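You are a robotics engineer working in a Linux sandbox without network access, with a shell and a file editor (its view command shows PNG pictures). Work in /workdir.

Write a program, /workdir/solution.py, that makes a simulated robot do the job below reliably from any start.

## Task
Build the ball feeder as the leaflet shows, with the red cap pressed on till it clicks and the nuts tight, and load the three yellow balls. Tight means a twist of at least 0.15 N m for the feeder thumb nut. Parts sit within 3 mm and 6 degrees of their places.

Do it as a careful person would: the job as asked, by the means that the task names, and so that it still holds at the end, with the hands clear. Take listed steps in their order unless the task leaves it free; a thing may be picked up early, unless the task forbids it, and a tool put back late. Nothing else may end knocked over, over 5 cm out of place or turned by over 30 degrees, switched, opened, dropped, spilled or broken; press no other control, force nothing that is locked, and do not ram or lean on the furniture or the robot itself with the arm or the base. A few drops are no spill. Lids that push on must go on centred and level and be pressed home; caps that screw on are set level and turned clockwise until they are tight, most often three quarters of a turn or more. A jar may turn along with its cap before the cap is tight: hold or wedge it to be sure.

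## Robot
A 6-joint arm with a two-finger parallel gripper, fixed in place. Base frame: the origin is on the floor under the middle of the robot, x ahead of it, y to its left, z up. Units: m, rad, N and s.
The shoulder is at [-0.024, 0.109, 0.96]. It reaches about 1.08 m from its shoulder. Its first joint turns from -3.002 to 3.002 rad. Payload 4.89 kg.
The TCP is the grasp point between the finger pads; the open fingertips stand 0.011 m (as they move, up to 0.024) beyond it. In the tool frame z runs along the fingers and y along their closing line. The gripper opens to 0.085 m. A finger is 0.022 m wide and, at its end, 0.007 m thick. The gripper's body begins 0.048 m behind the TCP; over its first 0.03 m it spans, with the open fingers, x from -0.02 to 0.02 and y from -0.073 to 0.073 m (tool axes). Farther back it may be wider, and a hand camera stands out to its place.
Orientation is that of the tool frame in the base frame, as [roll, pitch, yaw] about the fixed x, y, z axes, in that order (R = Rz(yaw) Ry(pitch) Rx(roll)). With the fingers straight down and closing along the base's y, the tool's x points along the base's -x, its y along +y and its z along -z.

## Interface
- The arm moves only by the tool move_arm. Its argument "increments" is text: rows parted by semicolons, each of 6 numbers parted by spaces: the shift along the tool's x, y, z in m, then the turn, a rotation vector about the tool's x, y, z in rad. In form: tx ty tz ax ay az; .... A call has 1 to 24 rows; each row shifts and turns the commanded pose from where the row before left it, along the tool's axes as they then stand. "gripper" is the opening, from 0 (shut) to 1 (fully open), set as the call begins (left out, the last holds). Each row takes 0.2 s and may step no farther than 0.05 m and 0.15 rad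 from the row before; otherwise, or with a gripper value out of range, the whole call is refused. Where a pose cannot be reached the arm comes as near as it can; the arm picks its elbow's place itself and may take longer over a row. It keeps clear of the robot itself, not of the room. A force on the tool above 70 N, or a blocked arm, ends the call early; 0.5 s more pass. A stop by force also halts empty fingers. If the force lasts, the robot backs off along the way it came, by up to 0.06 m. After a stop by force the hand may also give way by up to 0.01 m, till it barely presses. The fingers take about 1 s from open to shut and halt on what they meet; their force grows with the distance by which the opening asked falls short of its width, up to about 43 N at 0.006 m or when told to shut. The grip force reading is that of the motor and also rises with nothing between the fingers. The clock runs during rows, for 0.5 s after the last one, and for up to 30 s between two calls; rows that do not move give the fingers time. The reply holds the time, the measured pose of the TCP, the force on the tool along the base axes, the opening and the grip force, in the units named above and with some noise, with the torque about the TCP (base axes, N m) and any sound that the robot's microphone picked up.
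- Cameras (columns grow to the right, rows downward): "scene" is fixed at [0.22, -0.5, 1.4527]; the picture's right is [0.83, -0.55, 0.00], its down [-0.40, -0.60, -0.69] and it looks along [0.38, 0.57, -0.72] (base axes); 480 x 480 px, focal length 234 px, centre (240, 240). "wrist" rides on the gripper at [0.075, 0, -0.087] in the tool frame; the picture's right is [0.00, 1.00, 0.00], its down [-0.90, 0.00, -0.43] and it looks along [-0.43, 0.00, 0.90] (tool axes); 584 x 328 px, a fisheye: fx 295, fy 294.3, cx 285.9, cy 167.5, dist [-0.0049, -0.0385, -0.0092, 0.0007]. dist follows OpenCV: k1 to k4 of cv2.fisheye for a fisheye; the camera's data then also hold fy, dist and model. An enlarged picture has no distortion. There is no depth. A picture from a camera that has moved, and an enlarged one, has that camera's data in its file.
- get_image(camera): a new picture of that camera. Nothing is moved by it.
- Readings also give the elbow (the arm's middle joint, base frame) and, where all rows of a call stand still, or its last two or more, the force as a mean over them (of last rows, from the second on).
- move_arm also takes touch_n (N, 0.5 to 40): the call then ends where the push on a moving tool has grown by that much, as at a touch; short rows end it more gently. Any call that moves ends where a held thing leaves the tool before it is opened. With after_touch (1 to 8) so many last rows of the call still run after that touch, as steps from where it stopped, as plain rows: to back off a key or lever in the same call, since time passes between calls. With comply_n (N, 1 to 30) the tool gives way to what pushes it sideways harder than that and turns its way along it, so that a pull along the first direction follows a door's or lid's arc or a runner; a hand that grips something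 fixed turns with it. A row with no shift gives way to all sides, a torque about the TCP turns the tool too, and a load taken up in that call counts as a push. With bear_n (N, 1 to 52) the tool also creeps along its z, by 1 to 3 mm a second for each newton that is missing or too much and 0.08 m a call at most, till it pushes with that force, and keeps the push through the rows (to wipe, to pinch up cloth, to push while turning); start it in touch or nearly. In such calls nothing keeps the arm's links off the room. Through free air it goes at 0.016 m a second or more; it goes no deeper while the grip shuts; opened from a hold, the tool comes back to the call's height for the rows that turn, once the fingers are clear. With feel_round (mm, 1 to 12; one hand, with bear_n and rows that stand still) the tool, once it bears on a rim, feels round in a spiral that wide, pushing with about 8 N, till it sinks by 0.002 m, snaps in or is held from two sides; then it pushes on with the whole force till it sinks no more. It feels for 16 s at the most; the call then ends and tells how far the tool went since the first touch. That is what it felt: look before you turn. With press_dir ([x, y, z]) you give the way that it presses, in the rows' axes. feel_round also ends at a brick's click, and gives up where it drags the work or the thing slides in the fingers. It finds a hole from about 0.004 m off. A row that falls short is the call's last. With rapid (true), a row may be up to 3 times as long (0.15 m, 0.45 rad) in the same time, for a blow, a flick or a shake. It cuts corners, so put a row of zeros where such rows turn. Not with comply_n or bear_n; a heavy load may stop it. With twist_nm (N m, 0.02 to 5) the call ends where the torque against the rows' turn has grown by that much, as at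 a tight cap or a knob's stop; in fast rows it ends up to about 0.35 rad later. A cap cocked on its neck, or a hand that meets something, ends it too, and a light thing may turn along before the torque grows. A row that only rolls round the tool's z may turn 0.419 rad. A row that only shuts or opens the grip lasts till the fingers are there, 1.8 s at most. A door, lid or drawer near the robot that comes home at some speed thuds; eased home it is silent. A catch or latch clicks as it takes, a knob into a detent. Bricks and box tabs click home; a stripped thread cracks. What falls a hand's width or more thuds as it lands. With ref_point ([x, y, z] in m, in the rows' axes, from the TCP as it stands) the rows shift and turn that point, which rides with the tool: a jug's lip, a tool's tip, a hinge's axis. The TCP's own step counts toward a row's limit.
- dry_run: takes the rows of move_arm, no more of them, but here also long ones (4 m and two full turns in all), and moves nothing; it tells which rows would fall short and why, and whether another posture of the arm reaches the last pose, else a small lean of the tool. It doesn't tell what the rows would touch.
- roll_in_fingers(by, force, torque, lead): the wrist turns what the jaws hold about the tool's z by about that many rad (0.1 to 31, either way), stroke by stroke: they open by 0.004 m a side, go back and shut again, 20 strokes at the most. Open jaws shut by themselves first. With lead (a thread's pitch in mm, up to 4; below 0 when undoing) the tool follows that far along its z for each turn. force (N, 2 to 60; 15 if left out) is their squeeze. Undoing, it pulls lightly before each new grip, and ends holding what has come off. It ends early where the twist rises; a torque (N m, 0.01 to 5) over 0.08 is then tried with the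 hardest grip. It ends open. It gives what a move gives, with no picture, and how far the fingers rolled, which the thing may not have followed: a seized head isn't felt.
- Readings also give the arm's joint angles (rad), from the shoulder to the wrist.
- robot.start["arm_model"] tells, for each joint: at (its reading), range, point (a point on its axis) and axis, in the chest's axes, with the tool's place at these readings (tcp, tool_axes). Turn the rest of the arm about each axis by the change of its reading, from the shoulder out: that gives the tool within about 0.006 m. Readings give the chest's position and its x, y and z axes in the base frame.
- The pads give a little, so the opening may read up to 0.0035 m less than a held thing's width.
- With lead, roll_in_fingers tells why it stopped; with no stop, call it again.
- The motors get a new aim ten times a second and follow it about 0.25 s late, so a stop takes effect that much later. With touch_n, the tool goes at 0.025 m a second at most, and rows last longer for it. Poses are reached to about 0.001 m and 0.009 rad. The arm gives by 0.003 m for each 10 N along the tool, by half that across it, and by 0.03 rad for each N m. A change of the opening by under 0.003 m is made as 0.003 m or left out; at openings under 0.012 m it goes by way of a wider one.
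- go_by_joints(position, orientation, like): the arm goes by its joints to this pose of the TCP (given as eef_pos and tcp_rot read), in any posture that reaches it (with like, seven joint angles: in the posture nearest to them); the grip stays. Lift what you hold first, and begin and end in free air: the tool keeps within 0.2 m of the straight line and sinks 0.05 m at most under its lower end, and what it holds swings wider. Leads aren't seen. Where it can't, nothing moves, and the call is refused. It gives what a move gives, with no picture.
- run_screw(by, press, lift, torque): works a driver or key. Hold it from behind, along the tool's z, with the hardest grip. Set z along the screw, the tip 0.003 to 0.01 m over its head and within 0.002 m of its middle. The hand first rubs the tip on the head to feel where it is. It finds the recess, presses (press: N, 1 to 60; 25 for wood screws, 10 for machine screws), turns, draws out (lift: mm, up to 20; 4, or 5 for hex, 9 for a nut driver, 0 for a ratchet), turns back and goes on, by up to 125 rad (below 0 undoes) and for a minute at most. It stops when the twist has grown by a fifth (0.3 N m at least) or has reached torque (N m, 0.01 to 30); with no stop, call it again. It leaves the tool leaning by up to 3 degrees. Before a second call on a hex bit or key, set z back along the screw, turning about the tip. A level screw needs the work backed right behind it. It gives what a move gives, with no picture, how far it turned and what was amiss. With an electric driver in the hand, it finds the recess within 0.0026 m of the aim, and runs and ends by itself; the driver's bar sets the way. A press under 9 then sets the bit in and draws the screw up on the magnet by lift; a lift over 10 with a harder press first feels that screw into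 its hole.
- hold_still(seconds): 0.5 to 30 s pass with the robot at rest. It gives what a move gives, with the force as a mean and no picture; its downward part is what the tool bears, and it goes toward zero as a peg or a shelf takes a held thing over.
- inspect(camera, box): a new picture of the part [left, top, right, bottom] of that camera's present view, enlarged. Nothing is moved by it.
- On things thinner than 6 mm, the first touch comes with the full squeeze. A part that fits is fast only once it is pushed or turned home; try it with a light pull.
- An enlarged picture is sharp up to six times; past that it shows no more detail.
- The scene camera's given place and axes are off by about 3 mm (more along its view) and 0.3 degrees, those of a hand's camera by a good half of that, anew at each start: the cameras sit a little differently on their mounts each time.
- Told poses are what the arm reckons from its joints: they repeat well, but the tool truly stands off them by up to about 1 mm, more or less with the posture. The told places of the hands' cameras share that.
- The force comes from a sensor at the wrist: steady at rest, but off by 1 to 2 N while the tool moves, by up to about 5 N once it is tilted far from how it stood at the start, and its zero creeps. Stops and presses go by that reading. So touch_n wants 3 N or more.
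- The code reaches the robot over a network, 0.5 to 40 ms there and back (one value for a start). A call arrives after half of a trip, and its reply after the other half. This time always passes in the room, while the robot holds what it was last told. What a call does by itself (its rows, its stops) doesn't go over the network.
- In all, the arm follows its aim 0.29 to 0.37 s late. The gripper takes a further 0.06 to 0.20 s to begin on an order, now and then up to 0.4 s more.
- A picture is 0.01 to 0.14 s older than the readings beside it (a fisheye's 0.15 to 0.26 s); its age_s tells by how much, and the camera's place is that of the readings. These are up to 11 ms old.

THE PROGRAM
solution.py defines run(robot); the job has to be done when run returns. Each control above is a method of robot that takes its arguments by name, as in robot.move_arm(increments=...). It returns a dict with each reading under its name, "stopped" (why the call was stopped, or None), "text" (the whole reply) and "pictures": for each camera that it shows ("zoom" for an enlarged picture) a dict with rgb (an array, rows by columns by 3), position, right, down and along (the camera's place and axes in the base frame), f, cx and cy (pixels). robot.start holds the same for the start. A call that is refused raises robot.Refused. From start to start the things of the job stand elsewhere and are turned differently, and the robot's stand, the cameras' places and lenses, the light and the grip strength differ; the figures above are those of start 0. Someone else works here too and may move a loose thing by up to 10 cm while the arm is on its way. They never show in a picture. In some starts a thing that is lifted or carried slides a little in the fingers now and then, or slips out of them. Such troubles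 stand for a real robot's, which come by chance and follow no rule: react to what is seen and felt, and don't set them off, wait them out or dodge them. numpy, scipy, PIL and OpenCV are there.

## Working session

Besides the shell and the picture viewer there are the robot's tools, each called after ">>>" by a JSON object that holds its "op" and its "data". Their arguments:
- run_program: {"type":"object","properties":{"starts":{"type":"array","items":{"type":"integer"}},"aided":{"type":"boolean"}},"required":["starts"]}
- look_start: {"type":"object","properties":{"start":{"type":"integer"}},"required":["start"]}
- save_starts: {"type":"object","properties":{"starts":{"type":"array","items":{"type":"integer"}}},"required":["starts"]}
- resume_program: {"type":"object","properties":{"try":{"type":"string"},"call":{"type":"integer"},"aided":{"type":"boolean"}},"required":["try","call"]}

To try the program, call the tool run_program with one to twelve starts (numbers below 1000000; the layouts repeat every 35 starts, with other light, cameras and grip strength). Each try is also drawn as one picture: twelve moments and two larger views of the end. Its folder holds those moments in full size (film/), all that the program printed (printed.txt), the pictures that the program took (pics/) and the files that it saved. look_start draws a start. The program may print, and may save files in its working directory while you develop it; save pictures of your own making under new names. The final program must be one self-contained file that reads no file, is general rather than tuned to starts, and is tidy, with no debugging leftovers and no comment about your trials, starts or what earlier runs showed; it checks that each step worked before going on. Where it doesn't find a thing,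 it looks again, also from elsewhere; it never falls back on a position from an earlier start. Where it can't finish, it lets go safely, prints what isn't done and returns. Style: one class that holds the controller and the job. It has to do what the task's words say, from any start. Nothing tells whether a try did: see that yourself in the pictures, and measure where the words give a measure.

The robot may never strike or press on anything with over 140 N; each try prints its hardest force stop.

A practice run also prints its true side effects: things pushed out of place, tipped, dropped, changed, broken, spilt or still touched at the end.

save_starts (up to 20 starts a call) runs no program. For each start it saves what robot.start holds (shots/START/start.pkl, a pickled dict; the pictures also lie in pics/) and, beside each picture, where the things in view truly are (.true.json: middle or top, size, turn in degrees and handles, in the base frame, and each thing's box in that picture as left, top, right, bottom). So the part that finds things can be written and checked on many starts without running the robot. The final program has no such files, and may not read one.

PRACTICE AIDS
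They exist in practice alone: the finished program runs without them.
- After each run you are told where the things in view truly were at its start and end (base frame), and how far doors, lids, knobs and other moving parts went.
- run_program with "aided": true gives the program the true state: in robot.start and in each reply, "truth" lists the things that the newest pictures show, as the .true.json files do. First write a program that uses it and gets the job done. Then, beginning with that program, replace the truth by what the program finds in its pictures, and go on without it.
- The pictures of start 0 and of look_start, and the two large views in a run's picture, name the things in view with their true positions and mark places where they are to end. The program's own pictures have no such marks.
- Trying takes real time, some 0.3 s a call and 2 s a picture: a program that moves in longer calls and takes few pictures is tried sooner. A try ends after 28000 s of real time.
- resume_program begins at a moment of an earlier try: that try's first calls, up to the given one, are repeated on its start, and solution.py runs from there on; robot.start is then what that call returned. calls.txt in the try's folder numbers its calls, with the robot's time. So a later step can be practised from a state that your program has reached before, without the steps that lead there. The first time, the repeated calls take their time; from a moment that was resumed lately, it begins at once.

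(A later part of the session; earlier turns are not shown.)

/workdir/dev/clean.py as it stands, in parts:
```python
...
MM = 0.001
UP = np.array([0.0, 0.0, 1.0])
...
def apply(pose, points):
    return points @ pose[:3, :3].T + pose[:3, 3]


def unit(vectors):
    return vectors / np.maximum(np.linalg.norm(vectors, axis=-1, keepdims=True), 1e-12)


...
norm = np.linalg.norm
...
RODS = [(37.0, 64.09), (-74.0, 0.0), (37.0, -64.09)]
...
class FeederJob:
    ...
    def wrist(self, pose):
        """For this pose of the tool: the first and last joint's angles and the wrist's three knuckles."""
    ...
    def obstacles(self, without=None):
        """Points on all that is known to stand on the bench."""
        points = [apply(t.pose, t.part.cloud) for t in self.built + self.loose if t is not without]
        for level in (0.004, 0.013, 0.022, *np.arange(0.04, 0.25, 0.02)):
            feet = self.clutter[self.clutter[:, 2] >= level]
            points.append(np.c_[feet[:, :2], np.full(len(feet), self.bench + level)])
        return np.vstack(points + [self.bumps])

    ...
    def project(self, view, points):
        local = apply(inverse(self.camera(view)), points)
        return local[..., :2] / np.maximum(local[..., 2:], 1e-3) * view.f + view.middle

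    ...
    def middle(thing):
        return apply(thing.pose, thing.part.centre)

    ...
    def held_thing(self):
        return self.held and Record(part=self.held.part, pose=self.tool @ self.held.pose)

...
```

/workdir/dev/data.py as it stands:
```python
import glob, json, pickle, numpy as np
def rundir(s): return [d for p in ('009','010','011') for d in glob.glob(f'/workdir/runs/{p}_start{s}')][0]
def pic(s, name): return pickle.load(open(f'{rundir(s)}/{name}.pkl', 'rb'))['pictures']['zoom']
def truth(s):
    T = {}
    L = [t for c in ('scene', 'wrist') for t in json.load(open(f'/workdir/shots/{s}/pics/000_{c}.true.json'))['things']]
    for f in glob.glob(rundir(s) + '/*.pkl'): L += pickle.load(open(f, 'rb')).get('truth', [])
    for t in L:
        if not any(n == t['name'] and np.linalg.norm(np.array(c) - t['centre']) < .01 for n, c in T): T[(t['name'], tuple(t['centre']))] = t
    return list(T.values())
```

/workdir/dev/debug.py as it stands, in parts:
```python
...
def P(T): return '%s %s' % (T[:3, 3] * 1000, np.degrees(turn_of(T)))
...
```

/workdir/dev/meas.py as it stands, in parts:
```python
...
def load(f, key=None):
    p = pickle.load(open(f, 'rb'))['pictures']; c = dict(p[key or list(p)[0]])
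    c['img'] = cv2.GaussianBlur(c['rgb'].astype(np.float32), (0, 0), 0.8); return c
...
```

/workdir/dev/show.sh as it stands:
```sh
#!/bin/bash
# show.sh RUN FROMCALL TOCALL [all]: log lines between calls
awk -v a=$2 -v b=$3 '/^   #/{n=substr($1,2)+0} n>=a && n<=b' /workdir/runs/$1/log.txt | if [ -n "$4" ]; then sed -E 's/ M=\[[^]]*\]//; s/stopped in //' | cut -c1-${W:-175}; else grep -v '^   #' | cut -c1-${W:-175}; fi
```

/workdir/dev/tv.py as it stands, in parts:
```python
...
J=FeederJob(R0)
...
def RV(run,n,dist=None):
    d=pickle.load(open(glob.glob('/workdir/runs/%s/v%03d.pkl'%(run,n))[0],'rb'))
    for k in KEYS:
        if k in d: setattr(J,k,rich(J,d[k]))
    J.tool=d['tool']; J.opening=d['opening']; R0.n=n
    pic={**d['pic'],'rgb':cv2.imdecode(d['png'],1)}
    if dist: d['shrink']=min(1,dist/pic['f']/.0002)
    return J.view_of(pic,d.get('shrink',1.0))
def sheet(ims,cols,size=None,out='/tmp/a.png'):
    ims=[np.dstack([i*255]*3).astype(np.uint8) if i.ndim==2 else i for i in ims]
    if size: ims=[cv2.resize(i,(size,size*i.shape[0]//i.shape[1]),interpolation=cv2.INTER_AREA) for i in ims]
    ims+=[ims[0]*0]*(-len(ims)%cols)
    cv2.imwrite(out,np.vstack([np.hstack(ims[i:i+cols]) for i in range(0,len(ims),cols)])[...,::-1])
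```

```bash
cd /workdir; dev/show.sh 024_start29 68 84 1 | cut -c1-620; ls runs/024_start29 | head -30; ls runs/024_start29/film 2>/dev/null
```

```text
   #69 t138 move {'gripper': 0.21} n=12 p=[881.6 580.6 907.7] F=[0.0, 1.5, -2.6] w=18.1 g=0  
   #70 t141 move {'touch_n': 5} n=13 p=[881.9 581.  870.3] F=[-0.2, 1.6, -3.3] w=18.1 g=0  {'the forearm leant on something, up to 42 N': '', 'hardest press of base, trunk or 
  fit confirm motor view 71 share 0.65 like 2.25 moved [-0.64  0.02 -0.  ] [ 0.01 -0.02  0.36] 
   #72 t142 move  n=1 p=[882.2 582.3 871.3] F=[-0.5, 1.3, -2.4] w=18.1 g=0 row 1: the arm was blocked (forearm on something outside); the commanded pose is now the measured on
   #73 t143 move  n=1 p=[881.1 582.4 870.3] F=[-0.4, 1.3, -3.1] w=18.1 g=0  {'the forearm leant on something, up to 46 N': '', 'hardest press of base, trunk or arm so far': '7
   #74 t144 move  n=1 p=[880.9 583.3 871.5] F=[-0.6, 0.4, -2.7] w=18.1 g=0 row 1: the arm was blocked (forearm on something outside); the commanded pose is now the measured on
   #75 t145 move  n=1 p=[880.  583.1 870. ] F=[-0.8, 0.5, -2.8] w=18.1 g=0  {'the forearm leant on something, up to 45 N': '', 'hardest press of base, trunk or arm so far': '8
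  align 4 calls, miss [ -1.19  -1.27 -11.82] [-3.88 19.94 -4.55]
   #76 t148 move {'touch_n': 4} n=12 p=[887.5 621.  851.4] F=[-0.1, 1.2, -3.0] w=18.1 g=0  {'the forearm leant on something, up to 64 N': '', 'hardest press of base, trunk or 
   #77 t148 move  n=1 p=[887.6 621.1 851.3] F=[-0.2, 1.1, -3.3] w=18.1 g=0  {'the forearm leant on something, up to 65 N': '', 'hardest press of base, trunk or arm so far': '8
   #78 t150 move {'gripper': 0.0} n=2 p=[888.4 620.5 850.8] F=[1.8, 0.8, -0.1] w=8.0 g=28  {'the forearm leant on something, up to 65 N': '', 'hardest press of base, trunk or 
   #79 t152 move  n=5 p=[889.5 614.5 857.2] F=[-0.1, 1.1, -6.1] w=8.0 g=29  {'the forearm leant on something, up to 61 N': '', 'hardest press of base, trunk or arm so far': '8
   #80 t153 move  n=5 p=[889.4 614.8 902. ] F=[-0.5, 1.1, -5.3] w=8.0 g=29  {'hardest press of base, trunk or arm so far': '81 N'}
  inhand motor view 81 like 2.16 moved [-0.35  2.73 -0.16] [-0.75 -0.05 -0.8 ] True 0.1s
   #82 t154 move  n=1 p=[888.9 614.4 917.7] F=[-0.4, 1.5, -5.0] w=8.0 g=29  {'hardest press of base, trunk or arm so far': '81 N'}
   #83 t159 move  n=21 p=[651.6 186.3 890. ] F=[-0.4, 4.9, -6.3] w=8.0 g=29  {'hardest press of base, trunk or arm so far': '81 N'}
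  inhand motor view 84 like 2.24 moved [0.38 0.72 0.24] [ 0.38 -0.12  0.  ] True 0.1s
d006_measure_base_base.jpg
d008_measure_base_base.jpg
d011_measure_base_base.jpg
d013_measure_base_base.jpg
d016_measure_base_base.jpg
d019_scan.jpg
d021_scan.jpg
d023_scan.jpg
d025_scan.jpg
d027_tri_chute.jpg
d031_confirm_chute.jpg
d037_hand_chute.jpg
d040_hand_chute.jpg
d041_check_base_base.jpg
d053_seated_chute.jpg
d056_scan.jpg
d058_tri_motor.jpg
d061_scan.jpg
d064_scan.jpg
d064_spot.jpg
d066_scan.jpg
d068_tri_motor.jpg
d071_confirm_motor.jpg
d081_hand_motor.jpg
d084_hand_motor.jpg
d093_scan.jpg
d095_tri_motor.jpg
d098_confirm_motor.jpg
d103_hand_motor.jpg
d105_hand_motor.jpg
```

```bash
cd /workdir; cat dev/tv.py; ls runs/024_start29 | grep -v -E "^d[0-9]|^v[0-9]" | head -30; sed -n 69,72p runs/024_start29/calls.txt | cut -c1-300; python3 - <<'E'
import pickle
s=pickle.load(open('/workdir/shots/0/start.pkl','rb'))
print(s['arm_model'])
E
```

```text
import sys,time; sys.path.insert(0,'/workdir/dev')
from data import *
import os; os.makedirs('/tmp/w',exist_ok=True); os.chdir('/tmp/w')
exec(open('/workdir/dev/clean.py').read()+open('/workdir/dev/debug.py').read())
class R0: start=pickle.load(open('/workdir/shots/0/start.pkl','rb')); n=0
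J=FeederJob(R0)
def V(s,n):
    d=pickle.load(open(f'{rundir(s)}/{n}.pkl','rb')); a=d['arm']; J.tool=shift(*a['eef_pos']); J.tool[:3,:3]=Rotation.from_euler('xyz',a['tcp_rot']).as_matrix()
    return J.view_of(d['pictures']['zoom'])
def RV(run,n,dist=None):
    d=pickle.load(open(glob.glob('/workdir/runs/%s/v%03d.pkl'%(run,n))[0],'rb'))
    for k in KEYS:
        if k in d: setattr(J,k,rich(J,d[k]))
    J.tool=d['tool']; J.opening=d['opening']; R0.n=n
    pic={**d['pic'],'rgb':cv2.imdecode(d['png'],1)}
    if dist: d['shrink']=min(1,dist/pic['f']/.0002)
    return J.view_of(pic,d.get('shrink',1.0))
def sheet(ims,cols,size=None,out='/tmp/a.png'):
    ims=[np.dstack([i*255]*3).astype(np.uint8) if i.ndim==2 else i for i in ims]
    if size: ims=[cv2.resize(i,(size,size*i.shape[0]//i.shape[1]),interpolation=cv2.INTER_AREA) for i in ims]
    ims+=[ims[0]*0]*(-len(ims)%cols)
    cv2.imwrite(out,np.vstack([np.hstack(ims[i:i+cols]) for i in range(0,len(ims),cols)])[...,::-1])
log.txt
pics
printed.txt
solution.py
state_116.pkl
state_143.pkl
state_23.pkl
state_53.pkl
{'at': [0.65694, -0.12479, 0.0, 2.07083, 1.94639, 1.57097, 0.65572], 'range': [[-2.96706, 2.96706], [-1.65806, 1.95477], [0.0, 0.0], [0.03491, 2.86234], [-1.15192, 4.76475], [-2.96706, 2.96706], [-3.05433, 3.05433]], 'point': [[0.06, 0.0, 0.0], [-0.0243, 0.1093, 0.0], [-0.0243, 0.1093, 0.0], [0.0138, -0.0268, 0.4217], [0.3027, 0.196, 0.278], [0.2251, 0.2965, 0.278], [0.3043, 0.3576, 0.1781]], 'axis': [[0.0, 0.0, 1.0], [-0.6106, 0.7919, 0.0], [0.0, 0.0, 0.0], [-0.6106, 0.7919, 0.0], [0.6106, -0.7919, 0.0], [-0.7919, -0.6106, -0.0003], [0.0003, 0.0001, -1.0]], 'slides': [False, False, False, False, False, False, False], 'tcp': [0.3044, 0.3576, 0.036], 'tool_axes': [[-1.0, -0.0011, -0.0003], [-0.0011, 1.0, 0.0001], [0.0003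, 0.0001, -1.0]]}sed: can't read runs/024_start29/calls.txt: No such file or directory
```

```bash
cd /workdir; cat > /tmp/t1.py <<'E'
exec(open('/workdir/dev/tv.py').read())
v=RV('024_start29',71)
print(P(J.tool), J.shoulder)
f,l,k=J.wrist(J.tool); print(f,l,[x*1000 for x in k])
def elbow(k):
    d=k-J.shoulder; D=norm(d); a=(0.425**2-0.392**2+D*D)/(2*D); h=math.sqrt(max(0,0.425**2-a*a))
    u=d/D; up=unit(UP-u*u[2]); return J.shoulder+a*u+h*up
e=elbow(k[2]); print('elbow',e*1000, norm(k[2]-J.shoulder))
base=J.built[0].pose; print(P(base))
for rod in RODS:
    top=apply(base,np.array([*rod,138])*MM); 
    s=np.clip((top-e)@unit(k[2]-e),0,0.392); q=e+s*unit(k[2]-e)
    print('rod top',top*1000,'to forearm axis',norm(top-q)*1000,'at',s,'; knuckles',[round(1000*norm(top-x)) for x in k], 'local', (top-k[2])@np.array([-math.sin(f),math.cos(f),0]), (top-k[2])[2])
pts=J.obstacles()
s=np.clip((pts-e)@unit(k[2]-e),0,0.392); q=e+s[:,None]*unit(k[2]-e); d=norm(pts-q,axis=1); print(d.min(), pts[d.argmin()])
E
python3 /tmp/t1.py; grep -n "elbow" -r runs/024_start29/printed.txt | head -3; ls runs/024_start20 | grep -v -E "^d[0-9]|^v[0-9]|^state"
```

```text
[881.9 581.  870.3] [-75.02 105.22  38.75] [0.06 0.   0.96]
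0.3231087654239615 -0.634465469728521 [array([ 814.16,  393.2 , 1007.07]), array([743.88, 369.67, 939.95]), array([786.2 , 243.26, 939.95])]
elbow [ 443.3   128.45 1091.28] 0.7660922298464686
[866.64 236.84 740.34] [ 0.    0.01 -3.21]
rod top [907.2  298.75 878.33] to forearm axis 146.6845770947235 at 0.392 ; knuckles [185, 188, 147] local 0.01419369512567342 -0.06161756874885649
rod top [792.79 240.96 878.35] to forearm axis 61.98956799137555 at 0.392 ; knuckles [201, 151, 62] local -0.004272642694036149 -0.0615953275455251
rod top [900.03 170.77 878.32] to forearm axis 148.36199830506607 at 0.392 ; knuckles [271, 260, 148] local -0.10488760935645744 -0.06162525164516164
0.062004006088411966 [0.79 0.24 0.88]
calls.txt
film
film.png
log.txt
pics
printed.txt
solution.py
```

```bash
cd /workdir; ls shots | tr '\n' ' '; echo; cat dev/mc.py; cat dev/cases.py | head -60; cat dev/data.py
```

```text
0 1 10 11 12 13 14 15 16 17 18 19 2 3 4 5 6 7 8 9 
exec(open('/workdir/dev/cases.py').read())
import collections,random
from scipy.spatial import cKDTree
L=lambda *a:None
rng=np.random.default_rng(int(sys.argv[1])); random.seed(int(sys.argv[1]))
C=[c for c in cases('022*') if c.ok and c.name in('long spacer','short spacer','nut','cap') and c.like>2.4]
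R=collections.defaultdict(collections.Counter); t0=time.time()
while time.time()-t0<float(sys.argv[2]):
    c=random.choice(C); t,a,b=redo(c)
    if t is None or not J.boards: continue
    J.loose=[o for o in J.loose if o is not t]; keep=list(J.loose); part=t.part; base=J.built[0].pose
    tree=cKDTree(J.obstacles())
    for kind in ('plate side','on plate')*3:
        for _ in range(30):
            tilt=random.choice([math.pi/2]*3+([0,math.pi] if part.size<.03 else [])); yaw=rng.uniform(0,6.28); z=J.bench
            if kind=='edge':
                k,s=random.choice(J.boards); p=k+s[0]*rng.uniform(); out=-unit(s[1])
            elif kind=='plate side':
                q=random.choice([(1,0),(-1,0),(0,1),(0,-1)]); u=rng.uniform(-1,1); p=apply(base,np.array([q[0]*.095+q[1]*u*.095,q[1]*.088+q[0]*u*.088,0]))[:2]; out=base[:2,:2]@q
            elif kind=='on plate': p=apply(base,np.array([rng.uniform(-.085,.085),rng.uniform(-.08,.08),0]))[:2]; out=np.zeros(2); z+=.012
            else: p=c.mid[:2]+rng.uniform(-.06,.06,2); out=np.zeros(2); z+=BOARD
            if out.any() and rng.uniform()<.5: yaw=math.atan2(out[1],out[0])+math.pi/2+rng.normal(0,.1)
            pose=placed(turn(z=yaw)@turn(y=tilt),np.r_[p,0])@shift(*-part.centre); pose=J.raised(J.grounded(part,pose),z-J.bench+.00025)
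            if out.any(): pose=shift(*out*(.0005-((apply(pose,part.skin)[:,:2]-p)@out).min()))@pose
            sk=apply(pose,part.skin); hi=sk[sk[:,2]>z+.004]
            if tree.query(hi)[0].min()>.003 and (kind not in('edge','plate side') or J.ground(sk).mean()<J.bench+.002): break
        else: continue
        th=Record(part=part,pose=pose,score=3,view=a); J.loose=keep+[th]
        g=J.takes(th,J.grips(th),True); res='ok' if g else 'none'
        if not g and J.takes(th,J.pinches(th),True): g=res='pinch'
        if not g:
            J.loose=[o for o in J.loose if o.part.name not in GRIPS]
            if J.takes(th,J.grips(th),True): res='blocker'
        R[kind,part.name][res]+=1
        if res=='none' and kind!='on plate': print(kind,part.name,c.run,c.a,'tilt %.0f'%np.degrees(tilt),'from base',apply(inverse(base),J.middle(th))*1000,'built',len(J.built),flush=True)
for k in sorted(R): print(k,dict(R[k]))
exec(open('/workdir/dev/tv.py').read())
import re
def cases(pat='02*'):
    for f in sorted(glob.glob('/workdir/runs/%s/log.txt'%pat)):
        for l in open(f):
            m=re.match(r'  tri (.*) (True|False) view \d+ mid \[(.*)\] foot (\S+) tilt (\S+) like (\S+) views (\d+) (\d+)',l)
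            if m: yield Record(run=f.split('/')[-2],name=m[1],ok=m[2]=='True',mid=np.array(m[3].split(),float)/1000,foot=float(m[4]),tilt=float(m[5]),like=float(m[6]),a=int(m[7]),b=int(m[8]))
def redo(c):
    second=RV(c.run,c.b); first=RV(c.run,c.a); J.order=J.tool
    J.survey=lambda *a,**k: first
    FeederJob.scan(J,c.mid)
    t=min((t for t in J.loose if t.part.name==c.name and t.view is first),key=lambda t:norm(J.middle(t)-c.mid),default=None)
    if t is None: return None,first,second
    t.ok=J.triangulate(t,(first,second)); t.score=max(t.score,3)
    mask=J.cover(first,[t],J.coarse_scale(first),t.mask.shape)
    J.loose=[o for o in J.loose if o is t or o.view is not first or mask[o.mask>0].mean()<.5]; J.map_clutter(first)
    return t,first,second
def direct(t):
    step=next(s for s in STEPS[len(J.built)-1:] if s.name==t.part.name)
    try: seat=J.raised(J.seat(step),step.drop)
    except StopIteration: return None
    return J.plan(t,J.takes(t,J.grips(t)),[seat@turn(z=a) for a in np.arange(0,math.tau-.01,math.tau/(t.part.folds or 24))],step.steepest)
def draw(v,t,p,half=70):
    im=overlay(J,v,[t],text=False); z=4; c=J.project(v,J.middle(t))
    im=cv2.warpAffine(im,np.float32([[z,0,half*z-z*c[0]],[0,z,half*z-z*c[1]]]),(2*half*z,2*half*z),flags=cv2.INTER_CUBIC)
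    px=lambda p:np.int32((J.project(v,p)-c+half)*z)
    for q in J.clutter:
        if norm(q[:2]-J.middle(t)[:2])<.08: cv2.circle(im,tuple(px(np.r_[q[:2],J.bench+.02])),3,(0,255,255),-1)
    for k,s in J.boards: cv2.polylines(im,[px(np.c_[np.array([k+s[1]*.2,k,k+s[0],k+s[0]+s[1]*.2]),[J.bench+BOARD]*4])],False,(80,80,255),2)
    if p:
        T=p.grip.pose@p.grip.tool; (x0,y0,_),(x1,y1,zz)=J.hand(p.grip.width,p.grip.play)[0]
        for s in (1,-1): cv2.polylines(im,[px(apply(T,np.array([(x0,s*y0,zz),(x1,s*y0,zz),(x1,s*y1,zz),(x0,s*y1,zz)])))],True,(255,255,0),2)
    return im
import glob, json, pickle, numpy as np
def rundir(s): return [d for p in ('009','010','011') for d in glob.glob(f'/workdir/runs/{p}_start{s}')][0]
def pic(s, name): return pickle.load(open(f'{rundir(s)}/{name}.pkl', 'rb'))['pictures']['zoom']
def truth(s):
    T = {}
    L = [t for c in ('scene', 'wrist') for t in json.load(open(f'/workdir/shots/{s}/pics/000_{c}.true.json'))['things']]
    for f in glob.glob(rundir(s) + '/*.pkl'): L += pickle.load(open(f, 'rb')).get('truth', [])
    for t in L:
        if not any(n == t['name'] and np.linalg.norm(np.array(c) - t['centre']) < .01 for n, c in T): T[(t['name'], tuple(t['centre']))] = t
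    return list(T.values())
```

```bash
cd /workdir; grep -E "^(STEP|MISHAP|END|Trace)|  (plan|spot|tri|takes|inhand|lower)" runs/024_start22/log.txt | sed -n '/STEP 7/,$p' | cut -c1-220 | head -230
```

```text
STEP 7 cap after call 215 wall 1712
  tri cap True view 220 mid [696.09 148.13 747.29] foot 0.2 tilt 180.0 like 2.97 views 218 220 0.6s
  takes cap {} 28 0.3s
  spot [626.2  319.52 740.79]
  tri cap True view 231 mid [696.02 148.13 747.29] foot 0.2 tilt 180.0 like 2.95 views 229 231 0.7s
  takes cap {'snug': True} 60 0.6s
  plan cap 0.1s cost 4.22 width 17 play 10 firm 0.53 low 1.5 take [ 32.08 -13.99  66.44] put [-24.71  24.71  45.  ] to tilt 110
  inhand cap view 242 like 1.97 moved [ 0.22 -0.16  0.29] [-0.03  0.03 -0.02] True 0.4s
  inhand cap view 245 like 2.01 moved [-3.38 -0.02  3.84] [-0.4  -1.85  0.58] True 0.4s
  lower left -4.6
  tri cap True view 255 mid [632.49 319.78 749.46] foot 0.2 tilt 90.0 like 2.71 views 253 255 0.6s
  takes cap {} 67 0.4s
  spot [683.65 466.07 740.79]
  tri cap True view 266 mid [632.65 320.06 749.47] foot 0.2 tilt 90.0 like 2.54 views 264 266 0.6s
  takes cap {'snug': True} 187 0.9s
  plan cap 0.1s cost 3.60 width 17 play 10 firm 0.79 low 1.5 take [ -26.86   22.44 -129.87] put [ 17.47  30.26 -30.  ] to tilt 20
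  inhand cap view 278 like 1.49 moved [0. 0. 0.] [-0.  0. -0.] False 0.4s
  inhand cap view 280 like 1.71 moved [-3.52  0.64  4.85] [ 0.17  0.03 -0.25] True 0.4s
  lower left 5.0
  tri cap True view 292 mid [684.69 462.74 755.29] foot 8.2 tilt 180.0 like 3.00 views 290 292 0.6s
  takes cap {} 162 0.9s
  spot [631.73 326.44 740.79]
  tri cap True view 303 mid [684.76 462.72 755.29] foot 8.2 tilt 180.0 like 3.01 views 301 303 0.6s
  takes cap {'snug': True} 332 1.7s
  plan cap 0.1s cost 3.99 width 17 play 10 firm 0.53 low 9.5 take [ 32.84 -12.1   69.78] put [-24.71  24.71  45.  ] to tilt 110
MISHAP the cap does not show where it was
STEP 7 cap after call 308 wall 1918
  tri cap True view 313 mid [740.17 453.54 755.29] foot 8.2 tilt 180.0 like 3.04 views 311 313 0.9s
  takes cap {} 152 1.2s
  spot [613.96 181.58 740.79]
  tri cap True view 324 mid [740.23 453.74 755.29] foot 8.2 tilt 180.0 like 3.00 views 322 324 0.8s
  takes cap {'snug': True} 236 1.9s
  plan cap 0.2s cost 4.14 width 17 play 10 firm 0.53 low 9.5 take [ 28.79 -19.9   55.35] put [-33.76   9.04  75.  ] to tilt 110
  inhand cap view 334 like 1.84 moved [-0.04 -0.39 -0.05] [-0.03  0.02 -0.01] True 0.3s
  inhand cap view 337 like 2.02 moved [-3.45 -0.5   4.87] [ 0.1   0.01 -0.15] True 0.5s
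  lower left -4.5
  tri cap True view 346 mid [617.52 187.38 749.3 ] foot 0.2 tilt 90.0 like 2.56 views 344 346 0.7s
  takes cap {} 45 0.5s
  spot [625.28 315.82 740.79]
  tri cap True view 357 mid [617.12 188.58 748.62] foot -0.9 tilt 98.3 like 2.32 views 355 357 0.7s
  takes cap {'snug': True} 87 0.9s
  plan cap 0.1s cost 5.06 width 17 play 10 firm 0.47 low 1.5 take [-41.11  13.71  71.56] put [ 33.76   9.04 105.  ] to tilt 20
  inhand cap view 367 like 2.11 moved [-3.26 -0.9   5.73] [-0.37  4.18  0.44] True 0.5s
  inhand cap view 370 like 2.09 moved [ 0.32 -0.92  0.36] [-0.18 -0.01 -0.23] True 0.6s
  lower left -3.0
  tri cap True view 381 mid [627.24 308.45 747.29] foot 0.2 tilt 180.0 like 2.45 views 379 381 0.8s
  takes cap {} 106 1.6s
  spot [649.3  431.32 740.79]
  tri cap True view 392 mid [627.08 308.42 747.29] foot 0.2 tilt 180.0 like 2.45 views 390 392 0.8s
  takes cap {'snug': True} 160 2.6s
  plan cap 0.1s cost 4.13 width 17 play 10 firm 0.79 low 1.5 take [-53.32  13.47  75.82] put [ 10.57  10.57 135.  ] to tilt 110
  inhand cap view 402 like 1.70 moved [-0.13 -0.58  0.05] [-0.01  0.    0.03] True 0.3s
  inhand cap view 405 like 1.88 moved [ 0.29 -0.12  0.73] [ 0.28 -0.03  1.03] True 0.7s
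  lower left 8.6
  tri cap True view 418 mid [652.21 426.79 757.25] foot 8.2 tilt 90.0 like 2.80 views 416 418 1.0s
  takes cap {} 8 0.4s
  spot [732.6  575.26 740.79]
  tri cap True view 429 mid [652.36 426.84 757.27] foot 8.2 tilt 90.0 like 2.78 views 427 429 0.9s
  takes cap {'snug': True} 34 0.7s
  plan cap 0.2s cost 1.55 width 17 play 10 firm 0.95 low 10.8 take [-10.78  10.43 135.92] put [-10.03 -17.37 150.  ] to tilt 110
  inhand cap view 439 like 2.15 moved [0.05 1.3  0.64] [ 0.   -0.31  1.01] True 0.1s
  inhand cap view 441 like 2.25 moved [ 0.05 -0.28  0.48] [-0.24 -0.04  0.67] True 0.1s
  lower left 8.1
  tri cap True view 453 mid [737.34 574.51 757.44] foot 8.2 tilt 90.0 like 2.68 views 451 453 0.8s
  takes cap {} 57 0.4s
  spot [657.27 179.31 740.79]
  tri cap True view 464 mid [737.39 574.64 757.47] foot 8.2 tilt 90.0 like 2.70 views 462 464 0.7s
  takes cap {'snug': True} 122 0.6s
  plan cap 0.1s cost 3.69 width 17 play 10 firm 0.79 low 9.5 take [-15.28 -31.49 -25.88] put [  33.76   -9.04 -105.  ] to tilt 20
  inhand cap view 476 like 2.51 moved [0.12 0.1  0.16] [-0.21 -0.   -0.3 ] True 0.1s
  inhand cap view 479 like 2.43 moved [ 0.88 -0.07  0.35] [ 0.14  0.92 -0.17] True 0.5s
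  lower left -1.5
MISHAP the cap can not be taken the right way
STEP 7 cap after call 485 wall 2377
  tri cap True view 490 mid [658.5  175.68 747.29] foot 0.2 tilt 0.0 like 2.91 views 488 490 0.9s
  takes cap {} 144 2.1s
  plan cap 0.3s cost 1.49 width 17 play 10 firm 1.00 low 2.0 take [-0.    0.   -3.29] put [-0.09 -0.05  1.6 ] to tilt 0
MISHAP the cap slipped out of the fingers
STEP 7 cap after call 501 wall 2418
  tri cap True view 506 mid [751.13 173.4  755.29] foot 8.2 tilt 180.0 like 2.86 views 504 506 0.9s
  takes cap {} 12 0.5s
  spot [688.45 472.74 740.79]
  tri cap True view 517 mid [750.23 172.56 758.57] foot 11.5 tilt 180.0 like 2.93 views 515 517 1.0s
  takes cap {'snug': True} 114 2.6s
  plan cap 0.1s cost 5.72 width 17 play 10 firm 0.74 low 13.5 take [ 27.02 -35.99  36.9 ] put [-24.95   0.    90.  ] to tilt 110
  inhand cap view 527 like 1.74 moved [-0.34 -0.14 -0.32] [-0.    0.02  0.01] True 0.3s
  inhand cap view 530 like 2.16 moved [-0.09 -0.8   0.1 ] [ 0.05  0.01 -0.12] True 0.1s
  lower left 7.8
  tri cap True view 543 mid [688.92 478.57 757.27] foot 8.2 tilt 90.0 like 2.66 views 541 543 0.8s
  takes cap {} 73 0.5s
  spot [658.68 572.58 740.79]
  tri cap True view 554 mid [688.73 478.23 757.29] foot 8.2 tilt 90.0 like 2.71 views 552 554 0.8s
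  takes cap {'snug': True} 189 1.1s
  plan cap 0.0s cost 3.50 width 17 play 10 firm 0.79 low 9.5 take [35.   -0.05 89.91] put [-24.71 -24.71 135.  ] to tilt 20
  inhand cap view 564 like 2.35 moved [-0.01 -1.05 -0.03] [-0.18  0.03 -0.27] True 0.1s
  inhand cap view 567 like 2.40 moved [0.23 0.13 0.13] [-0.08 -0.06  0.12] True 0.1s
  lower left 7.1
  tri cap True view 580 mid [658.62 572.78 755.29] foot 8.2 tilt 0.0 like 3.06 views 578 580 0.9s
  takes cap {} 90 1.0s
  plan cap 0.3s cost 1.83 width 17 play 10 firm 0.84 low 10.0 take [-4.1   6.87 30.84] put [-4.29  6.76 31.59] to tilt 0
  inhand cap view 589 like 2.59 moved [ 0.05 -0.29  0.53] [ 0.02 -0.09 -0.13] True 0.1s
  inhand cap view 591 like 2.46 moved [-0.02  0.06  0.09] [ 0.01 -0.03 -0.08] True 0.1s
  lower left 0.3
STEP 8 short spacer after call 605 wall 2674
  tri short spacer True view 610 mid [696.46  68.2  769.79] foot 8.2 tilt 0.0 like 2.90 views 608 610 0.6s
  takes short spacer {} 488 3.0s
  plan short spacer 0.3s cost 0.96 width 15 play 10 firm 1.00 low 33.0 take [ 0.96  7.94 -6.87] put [  1.85   7.71 -14.09] to tilt 0
  inhand short spacer view 620 like 2.41 moved [-0.05  0.59 -0.14] [ 0.03 -0.02 -0.04] True 0.0s
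  inhand short spacer view 622 like 2.35 moved [0.   0.06 0.13] [ 0.04 -0.12 -0.08] True 0.0s
  lower left -0.1
STEP 9 short spacer after call 634 wall 2745
  tri short spacer True view 639 mid [859.19 -80.76 769.79] foot 8.2 tilt 0.0 like 2.79 views 637 639 0.4s
  takes short spacer {} 471 1.7s
  plan short spacer 0.2s cost 0.69 width 15 play 10 firm 1.00 low 33.0 take [-0.   -0.   -9.44] put [-0.1  -0.05  0.91] to tilt 0
  inhand short spacer view 648 like 2.21 moved [-0.06  0.33 -0.14] [-0.04 -0.01 -0.19] True 0.0s
  inhand short spacer view 650 like 2.36 moved [-0.05  0.13 -0.09] [-0.02 -0.03 -0.22] True 0.0s
  lower left -0.1
STEP 10 short spacer after call 663 wall 2854
  tri short spacer True view 668 mid [810.35 145.57 755.43] foot 0.5 tilt 66.4 like 2.50 views 666 668 0.7s
  takes short spacer {} 27 1.1s
  plan short spacer 0.1s cost 5.41 width 15 play 10 firm 1.00 low 13.5 take [-11.45  -0.15  90.73] put [ 47.96 -26.81  60.91] to tilt 0
  inhand short spacer view 678 like 2.42 moved [-0.06 -1.54 -0.04] [-0.06 -0.01  0.28] True 0.0s
  inhand short spacer view 681 like 2.20 moved [0.05 0.58 0.05] [-0.05 -0.02  0.01] True 0.0s
  lower left 0.0
STEP 11 top deck after call 697 wall 2997
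  tri top deck True view 702 mid [849.41 452.94 757.29] foot 8.5 tilt 0.0 like 2.78 views 700 702 2.4s
  takes top deck {} 32 0.4s
  plan top deck 0.0s cost 1.11 width 56 play 10 firm 0.85 low 15.0 take [ 4.01 -6.92 30.12] put [ 4.02 -6.92 30.94] to tilt 0
  inhand top deck view 712 like 2.39 moved [0.1  0.16 0.01] [0.11 0.04 0.07] True 0.1s
  inhand top deck view 715 like 2.33 moved [ 0.2   0.51 -0.03] [-0.08 -0.05  0.03] True 0.1s
  lower left -0.5
STEP 12 nut after call 732 wall 3107
  tri nut True view 737 mid [743.74  85.14 756.79] foot 8.2 tilt 0.0 like 2.81 views 735 737 1.3s
  takes nut {} 252 2.7s
  plan nut 0.1s cost 0.38 width 24 play 10 firm 1.00 low 12.0 take [-0.   -0.   38.27] put [-0.1  -0.05 15.94] to tilt 0
  inhand nut view 747 like 2.31 moved [ 0.07 -0.3   0.34] [ 0.   -0.03  0.15] True 0.1s
  inhand nut view 749 like 2.34 moved [0.02 0.44 0.11] [ 0.   -0.01  0.15] True 0.1s
  lower left -0.3
STEP 13 nut after call 763 wall 3515
  tri nut True view 768 mid [684.79 -90.74 756.79] foot 8.2 tilt 0.0 like 2.68 views 766 768 1.2s
  takes nut {} 313 1.8s
  plan nut 0.1s cost 0.45 width 24 play 10 firm 1.00 low 12.0 take [-0.   -0.   37.42] put [-0.1  -0.05 15.8 ] to tilt 0
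  inhand nut view 780 like 2.25 moved [-0.06  0.04 -0.16] [0.02 0.03 0.02] True 0.1s
  inhand nut view 782 like 2.38 moved [-0.06  0.57 -0.21] [0.03 0.04 0.05] True 0.1s
  lower left 0.4
STEP 14 nut after call 793 wall 3898
  tri nut True view 805 mid [803.05 206.59 849.46] foot 95.7 tilt 128.8 like 2.00 views 803 805 1.3s
  takes nut {} 0 0.5s
  spot [684.65 469.24 740.79]
  tri nut True view 825 mid [802.38 206.5  851.87] foot 98.0 tilt 132.8 like 2.05 views 823 825 1.1s
  takes nut {'snug': True} 0 1.1s
  takes nut {'snug': True} 0 2.0s
  takes nut {'snug': True} 0 1.0s
  takes nut {'snug': True} 0 1.8s
MISHAP the fingers can not get at the nut
STEP 14 nut after call 826 wall 3968
  tri nut False view 831 mid [788.73 207.3  883.65] foot 130.5 tilt 144.0 like 1.85 views 829 831 1.2s
  tri nut False view 853 mid [ 457.65 -190.34  763.78] foot 11.6 tilt 90.0 like 1.53 views 851 853 1.2s
  tri nut True view 858 mid [608.29 109.82 752.4 ] foot 0.2 tilt 90.0 like 2.31 views 856 858 1.3s
  takes nut {} 12 0.6s
  spot [684.87 486.26 740.79]
  tri nut True view 869 mid [608.16 109.98 752.2 ] foot 0.2 tilt 90.0 like 2.35 views 867 869 1.4s
  takes nut {'snug': True} 42 1.0s
  plan nut 0.2s cost 1.44 width 24 play 10 firm 1.00 low 9.5 take [-0.   0.   0.3] put [ 0. -0. 30.] to tilt 90
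  inhand nut view 879 like 2.39 moved [0.05 0.05 0.33] [-0.  -0.   0.7] True 0.1s
MISHAP the nut slipped out of the fingers
STEP 14 nut after call 882 wall 4073
  tri nut True view 887 mid [637.11 284.52 752.13] foot 0.2 tilt 90.0 like 2.39 views 885 887 1.2s
  takes nut {} 14 0.7s
  spot [656.26 430.26 740.79]
  tri nut True view 898 mid [637.15 284.64 752.23] foot 0.2 tilt 90.0 like 2.45 views 896 898 1.3s
  takes nut {'snug': True} 80 1.3s
  plan nut 0.2s cost 0.03 width 24 play 10 firm 1.00 low 1.5 take [ 0.   -0.   15.32] put [-0.  0. 15.] to tilt 90
  inhand nut view 908 like 2.34 moved [-0.04  0.07 -0.06] [-0.    0.01  0.48] True 0.1s
  inhand nut view 910 like 2.40 moved [-0.    0.04  0.08] [-0.   0.   0.2] True 0.1s
  lower left 8.3
  tri nut True view 924 mid [657.13 427.26 760.24] foot 8.2 tilt 90.0 like 2.51 views 922 924 1.3s
  takes nut {} 22 0.7s
  spot [625.02 322.56 740.79]
  tri nut True view 935 mid [657.   427.15 760.28] foot 8.2 tilt 90.0 like 2.52 views 933 935 1.4s
  takes nut {'snug': True} 79 1.3s
  plan nut 0.2s cost 0.03 width 24 play 10 firm 1.00 low 9.5 take [ 0.   -0.   16.16] put [ 0. -0. 15.] to tilt 90
  inhand nut view 947 like 2.44 moved [-0.03 -0.05 -0.05] [-0.    0.02  0.11] True 0.1s
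  inhand nut view 949 like 2.36 moved [-0.02 -0.32  0.  ] [0.   0.02 0.03] True 0.1s
  lower left 0.4
  tri nut True view 959 mid [626.1  322.45 752.34] foot 0.2 tilt 90.0 like 2.38 views 957 959 1.2s
  takes nut {} 23 0.7s
  spot [637.17 425.09 740.79]
  tri nut True view 970 mid [626.   322.32 752.27] foot 0.2 tilt 90.0 like 2.44 views 968 970 1.3s
  takes nut {'snug': True} 80 1.2s
  plan nut 0.1s cost 0.03 width 24 play 10 firm 1.00 low 1.5 take [ 0. -0. 16.] put [ 0. -0. 15.] to tilt 90
  inhand nut view 980 like 2.41 moved [0.01 0.38 0.1 ] [-0.   0.  -0.1] True 0.1s
  inhand nut view 982 like 2.42 moved [-0.08  0.05 -0.24] [-0.    0.02 -0.11] True 0.1s
  lower left 8.4
  tri nut True view 994 mid [637.47 425.1  760.25] foot 8.2 tilt 90.0 like 2.48 views 992 994 1.3s
  takes nut {} 26 0.6s
  spot [622.73 321.47 740.79]
  tri nut True view 1005 mid [637.34 425.48 760.26] foot 8.2 tilt 90.0 like 2.49 views 1003 1005 1.1s
  takes nut {'snug': True} 80 0.9s
  plan nut 0.1s cost 0.03 width 24 play 10 firm 1.00 low 9.5 take [ 0.  -0.  15.4] put [-0. -0. 15.] to tilt 90
  inhand nut view 1015 like 2.42 moved [-0.08  0.03 -0.24] [-0.    0.03  0.29] True 0.0s
  inhand nut view 1017 like 2.36 moved [-0.09 -0.07 -0.28] [-0.    0.03  0.12] True 0.1s
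  lower left 0.4
  tri nut True view 1028 mid [622.92 322.18 752.27] foot 0.2 tilt 90.0 like 2.42 views 1026 1028 1.3s
  takes nut {} 23 0.7s
  spot [652.16 423.8  740.79]
  tri nut True view 1039 mid [622.94 322.25 752.27] foot 0.2 tilt 90.0 like 2.45 views 1037 1039 1.4s
  takes nut {'snug': True} 84 1.3s
  plan nut 0.2s cost 0.03 width 24 play 10 firm 1.00 low 1.5 take [ 0.   -0.   15.18] put [ 0.  0. 15.] to tilt 90
  inhand nut view 1049 like 2.38 moved [ 0.01 -0.6   0.03] [-0.    0.03  0.23] True 0.1s
  inhand nut view 1051 like 2.39 moved [-0.13  0.02 -0.41] [ 0.    0.03 -0.34] True 0.1s
  lower left 8.7
MISHAP the nut can not be taken the right way
STEP 14 nut after call 1059 wall 4454
  tri nut True view 1064 mid [652.47 423.4  760.26] foot 8.2 tilt 90.0 like 2.49 views 1062 1064 1.5s
  takes nut {} 23 0.7s
  spot [620.05 322.27 740.79]
  tri nut True view 1075 mid [652.63 423.28 760.24] foot 8.2 tilt 90.0 like 2.48 views 1073 1075 1.6s
  takes nut {'snug': True} 80 1.2s
  plan nut 0.2s cost 0.03 width 24 play 10 firm 1.00 low 9.5 take [ 0.   -0.   15.32] put [ 0.  0. 15.] to tilt 90
  inhand nut view 1086 like 2.47 moved [0.   0.15 0.12] [-0.    0.01  0.07] True 0.1s
  inhand nut view 1088 like 2.34 moved [-0.15 -0.09 -0.49] [ 0.    0.02 -0.11] True 0.1s
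  lower left 0.7
  tri nut True view 1098 mid [619.07 324.04 752.27] foot 0.2 tilt 90.0 like 2.42 views 1096 1098 1.3s
  takes nut {} 28 0.8s
  spot [641.65 429.38 740.79]
  tri nut True view 1109 mid [619.01 323.99 752.25] foot 0.2 tilt 90.0 like 2.44 views 1107 1109 1.4s
  takes nut {'snug': True} 88 1.4s
  plan nut 0.1s cost 0.04 width 24 play 10 firm 1.00 low 1.5 take [ 0.   -0.   15.18] put [ 0.  0. 15.] to tilt 90
  inhand nut view 1118 like 2.36 moved [-0.29  0.54 -1.01] [-0.   -0.   -0.03] True 0.1s
```

```bash
cd /workdir; cat > /tmp/t2.py <<'E'
exec(open('/workdir/dev/tv.py').read())
import glob
ims=[]
for n in (242,245,255,266,271,278,280,292,346,357,367,370,418,429,453,464):
    try: v=RV('024_start22',n)
    except Exception as e: print(n,e); continue
    im=v.rgb.copy()
    t=J.held_thing() if J.held else min((t for t in J.loose if t.part.name=='cap'),key=lambda t:norm(J.project(v,J.middle(t))-np.array(im.shape[:2])/2))
    c=J.project(v,J.middle(t)); s=v.f/norm(J.middle(t)-v.told[:3,3])*0.022
    z=150/s; im=cv2.warpAffine(im,np.float32([[z,0,150-z*c[0]],[0,z,150-z*c[1]]]),(300,300),flags=cv2.INTER_CUBIC)
    if J.held:
        a=np.int32((J.project(v,apply(t.pose,np.array([[0,0,0],[0,0,.02]])))-c)*z+150); cv2.arrowedLine(im,tuple(a[0]),tuple(a[1]),(0,255,0),1)
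    cv2.putText(im,str(n),(5,20),0,.7,(255,255,0),2); ims.append(im)
sheet(ims,4)
E
python3 /tmp/t2.py
```

```text
(no output)
```

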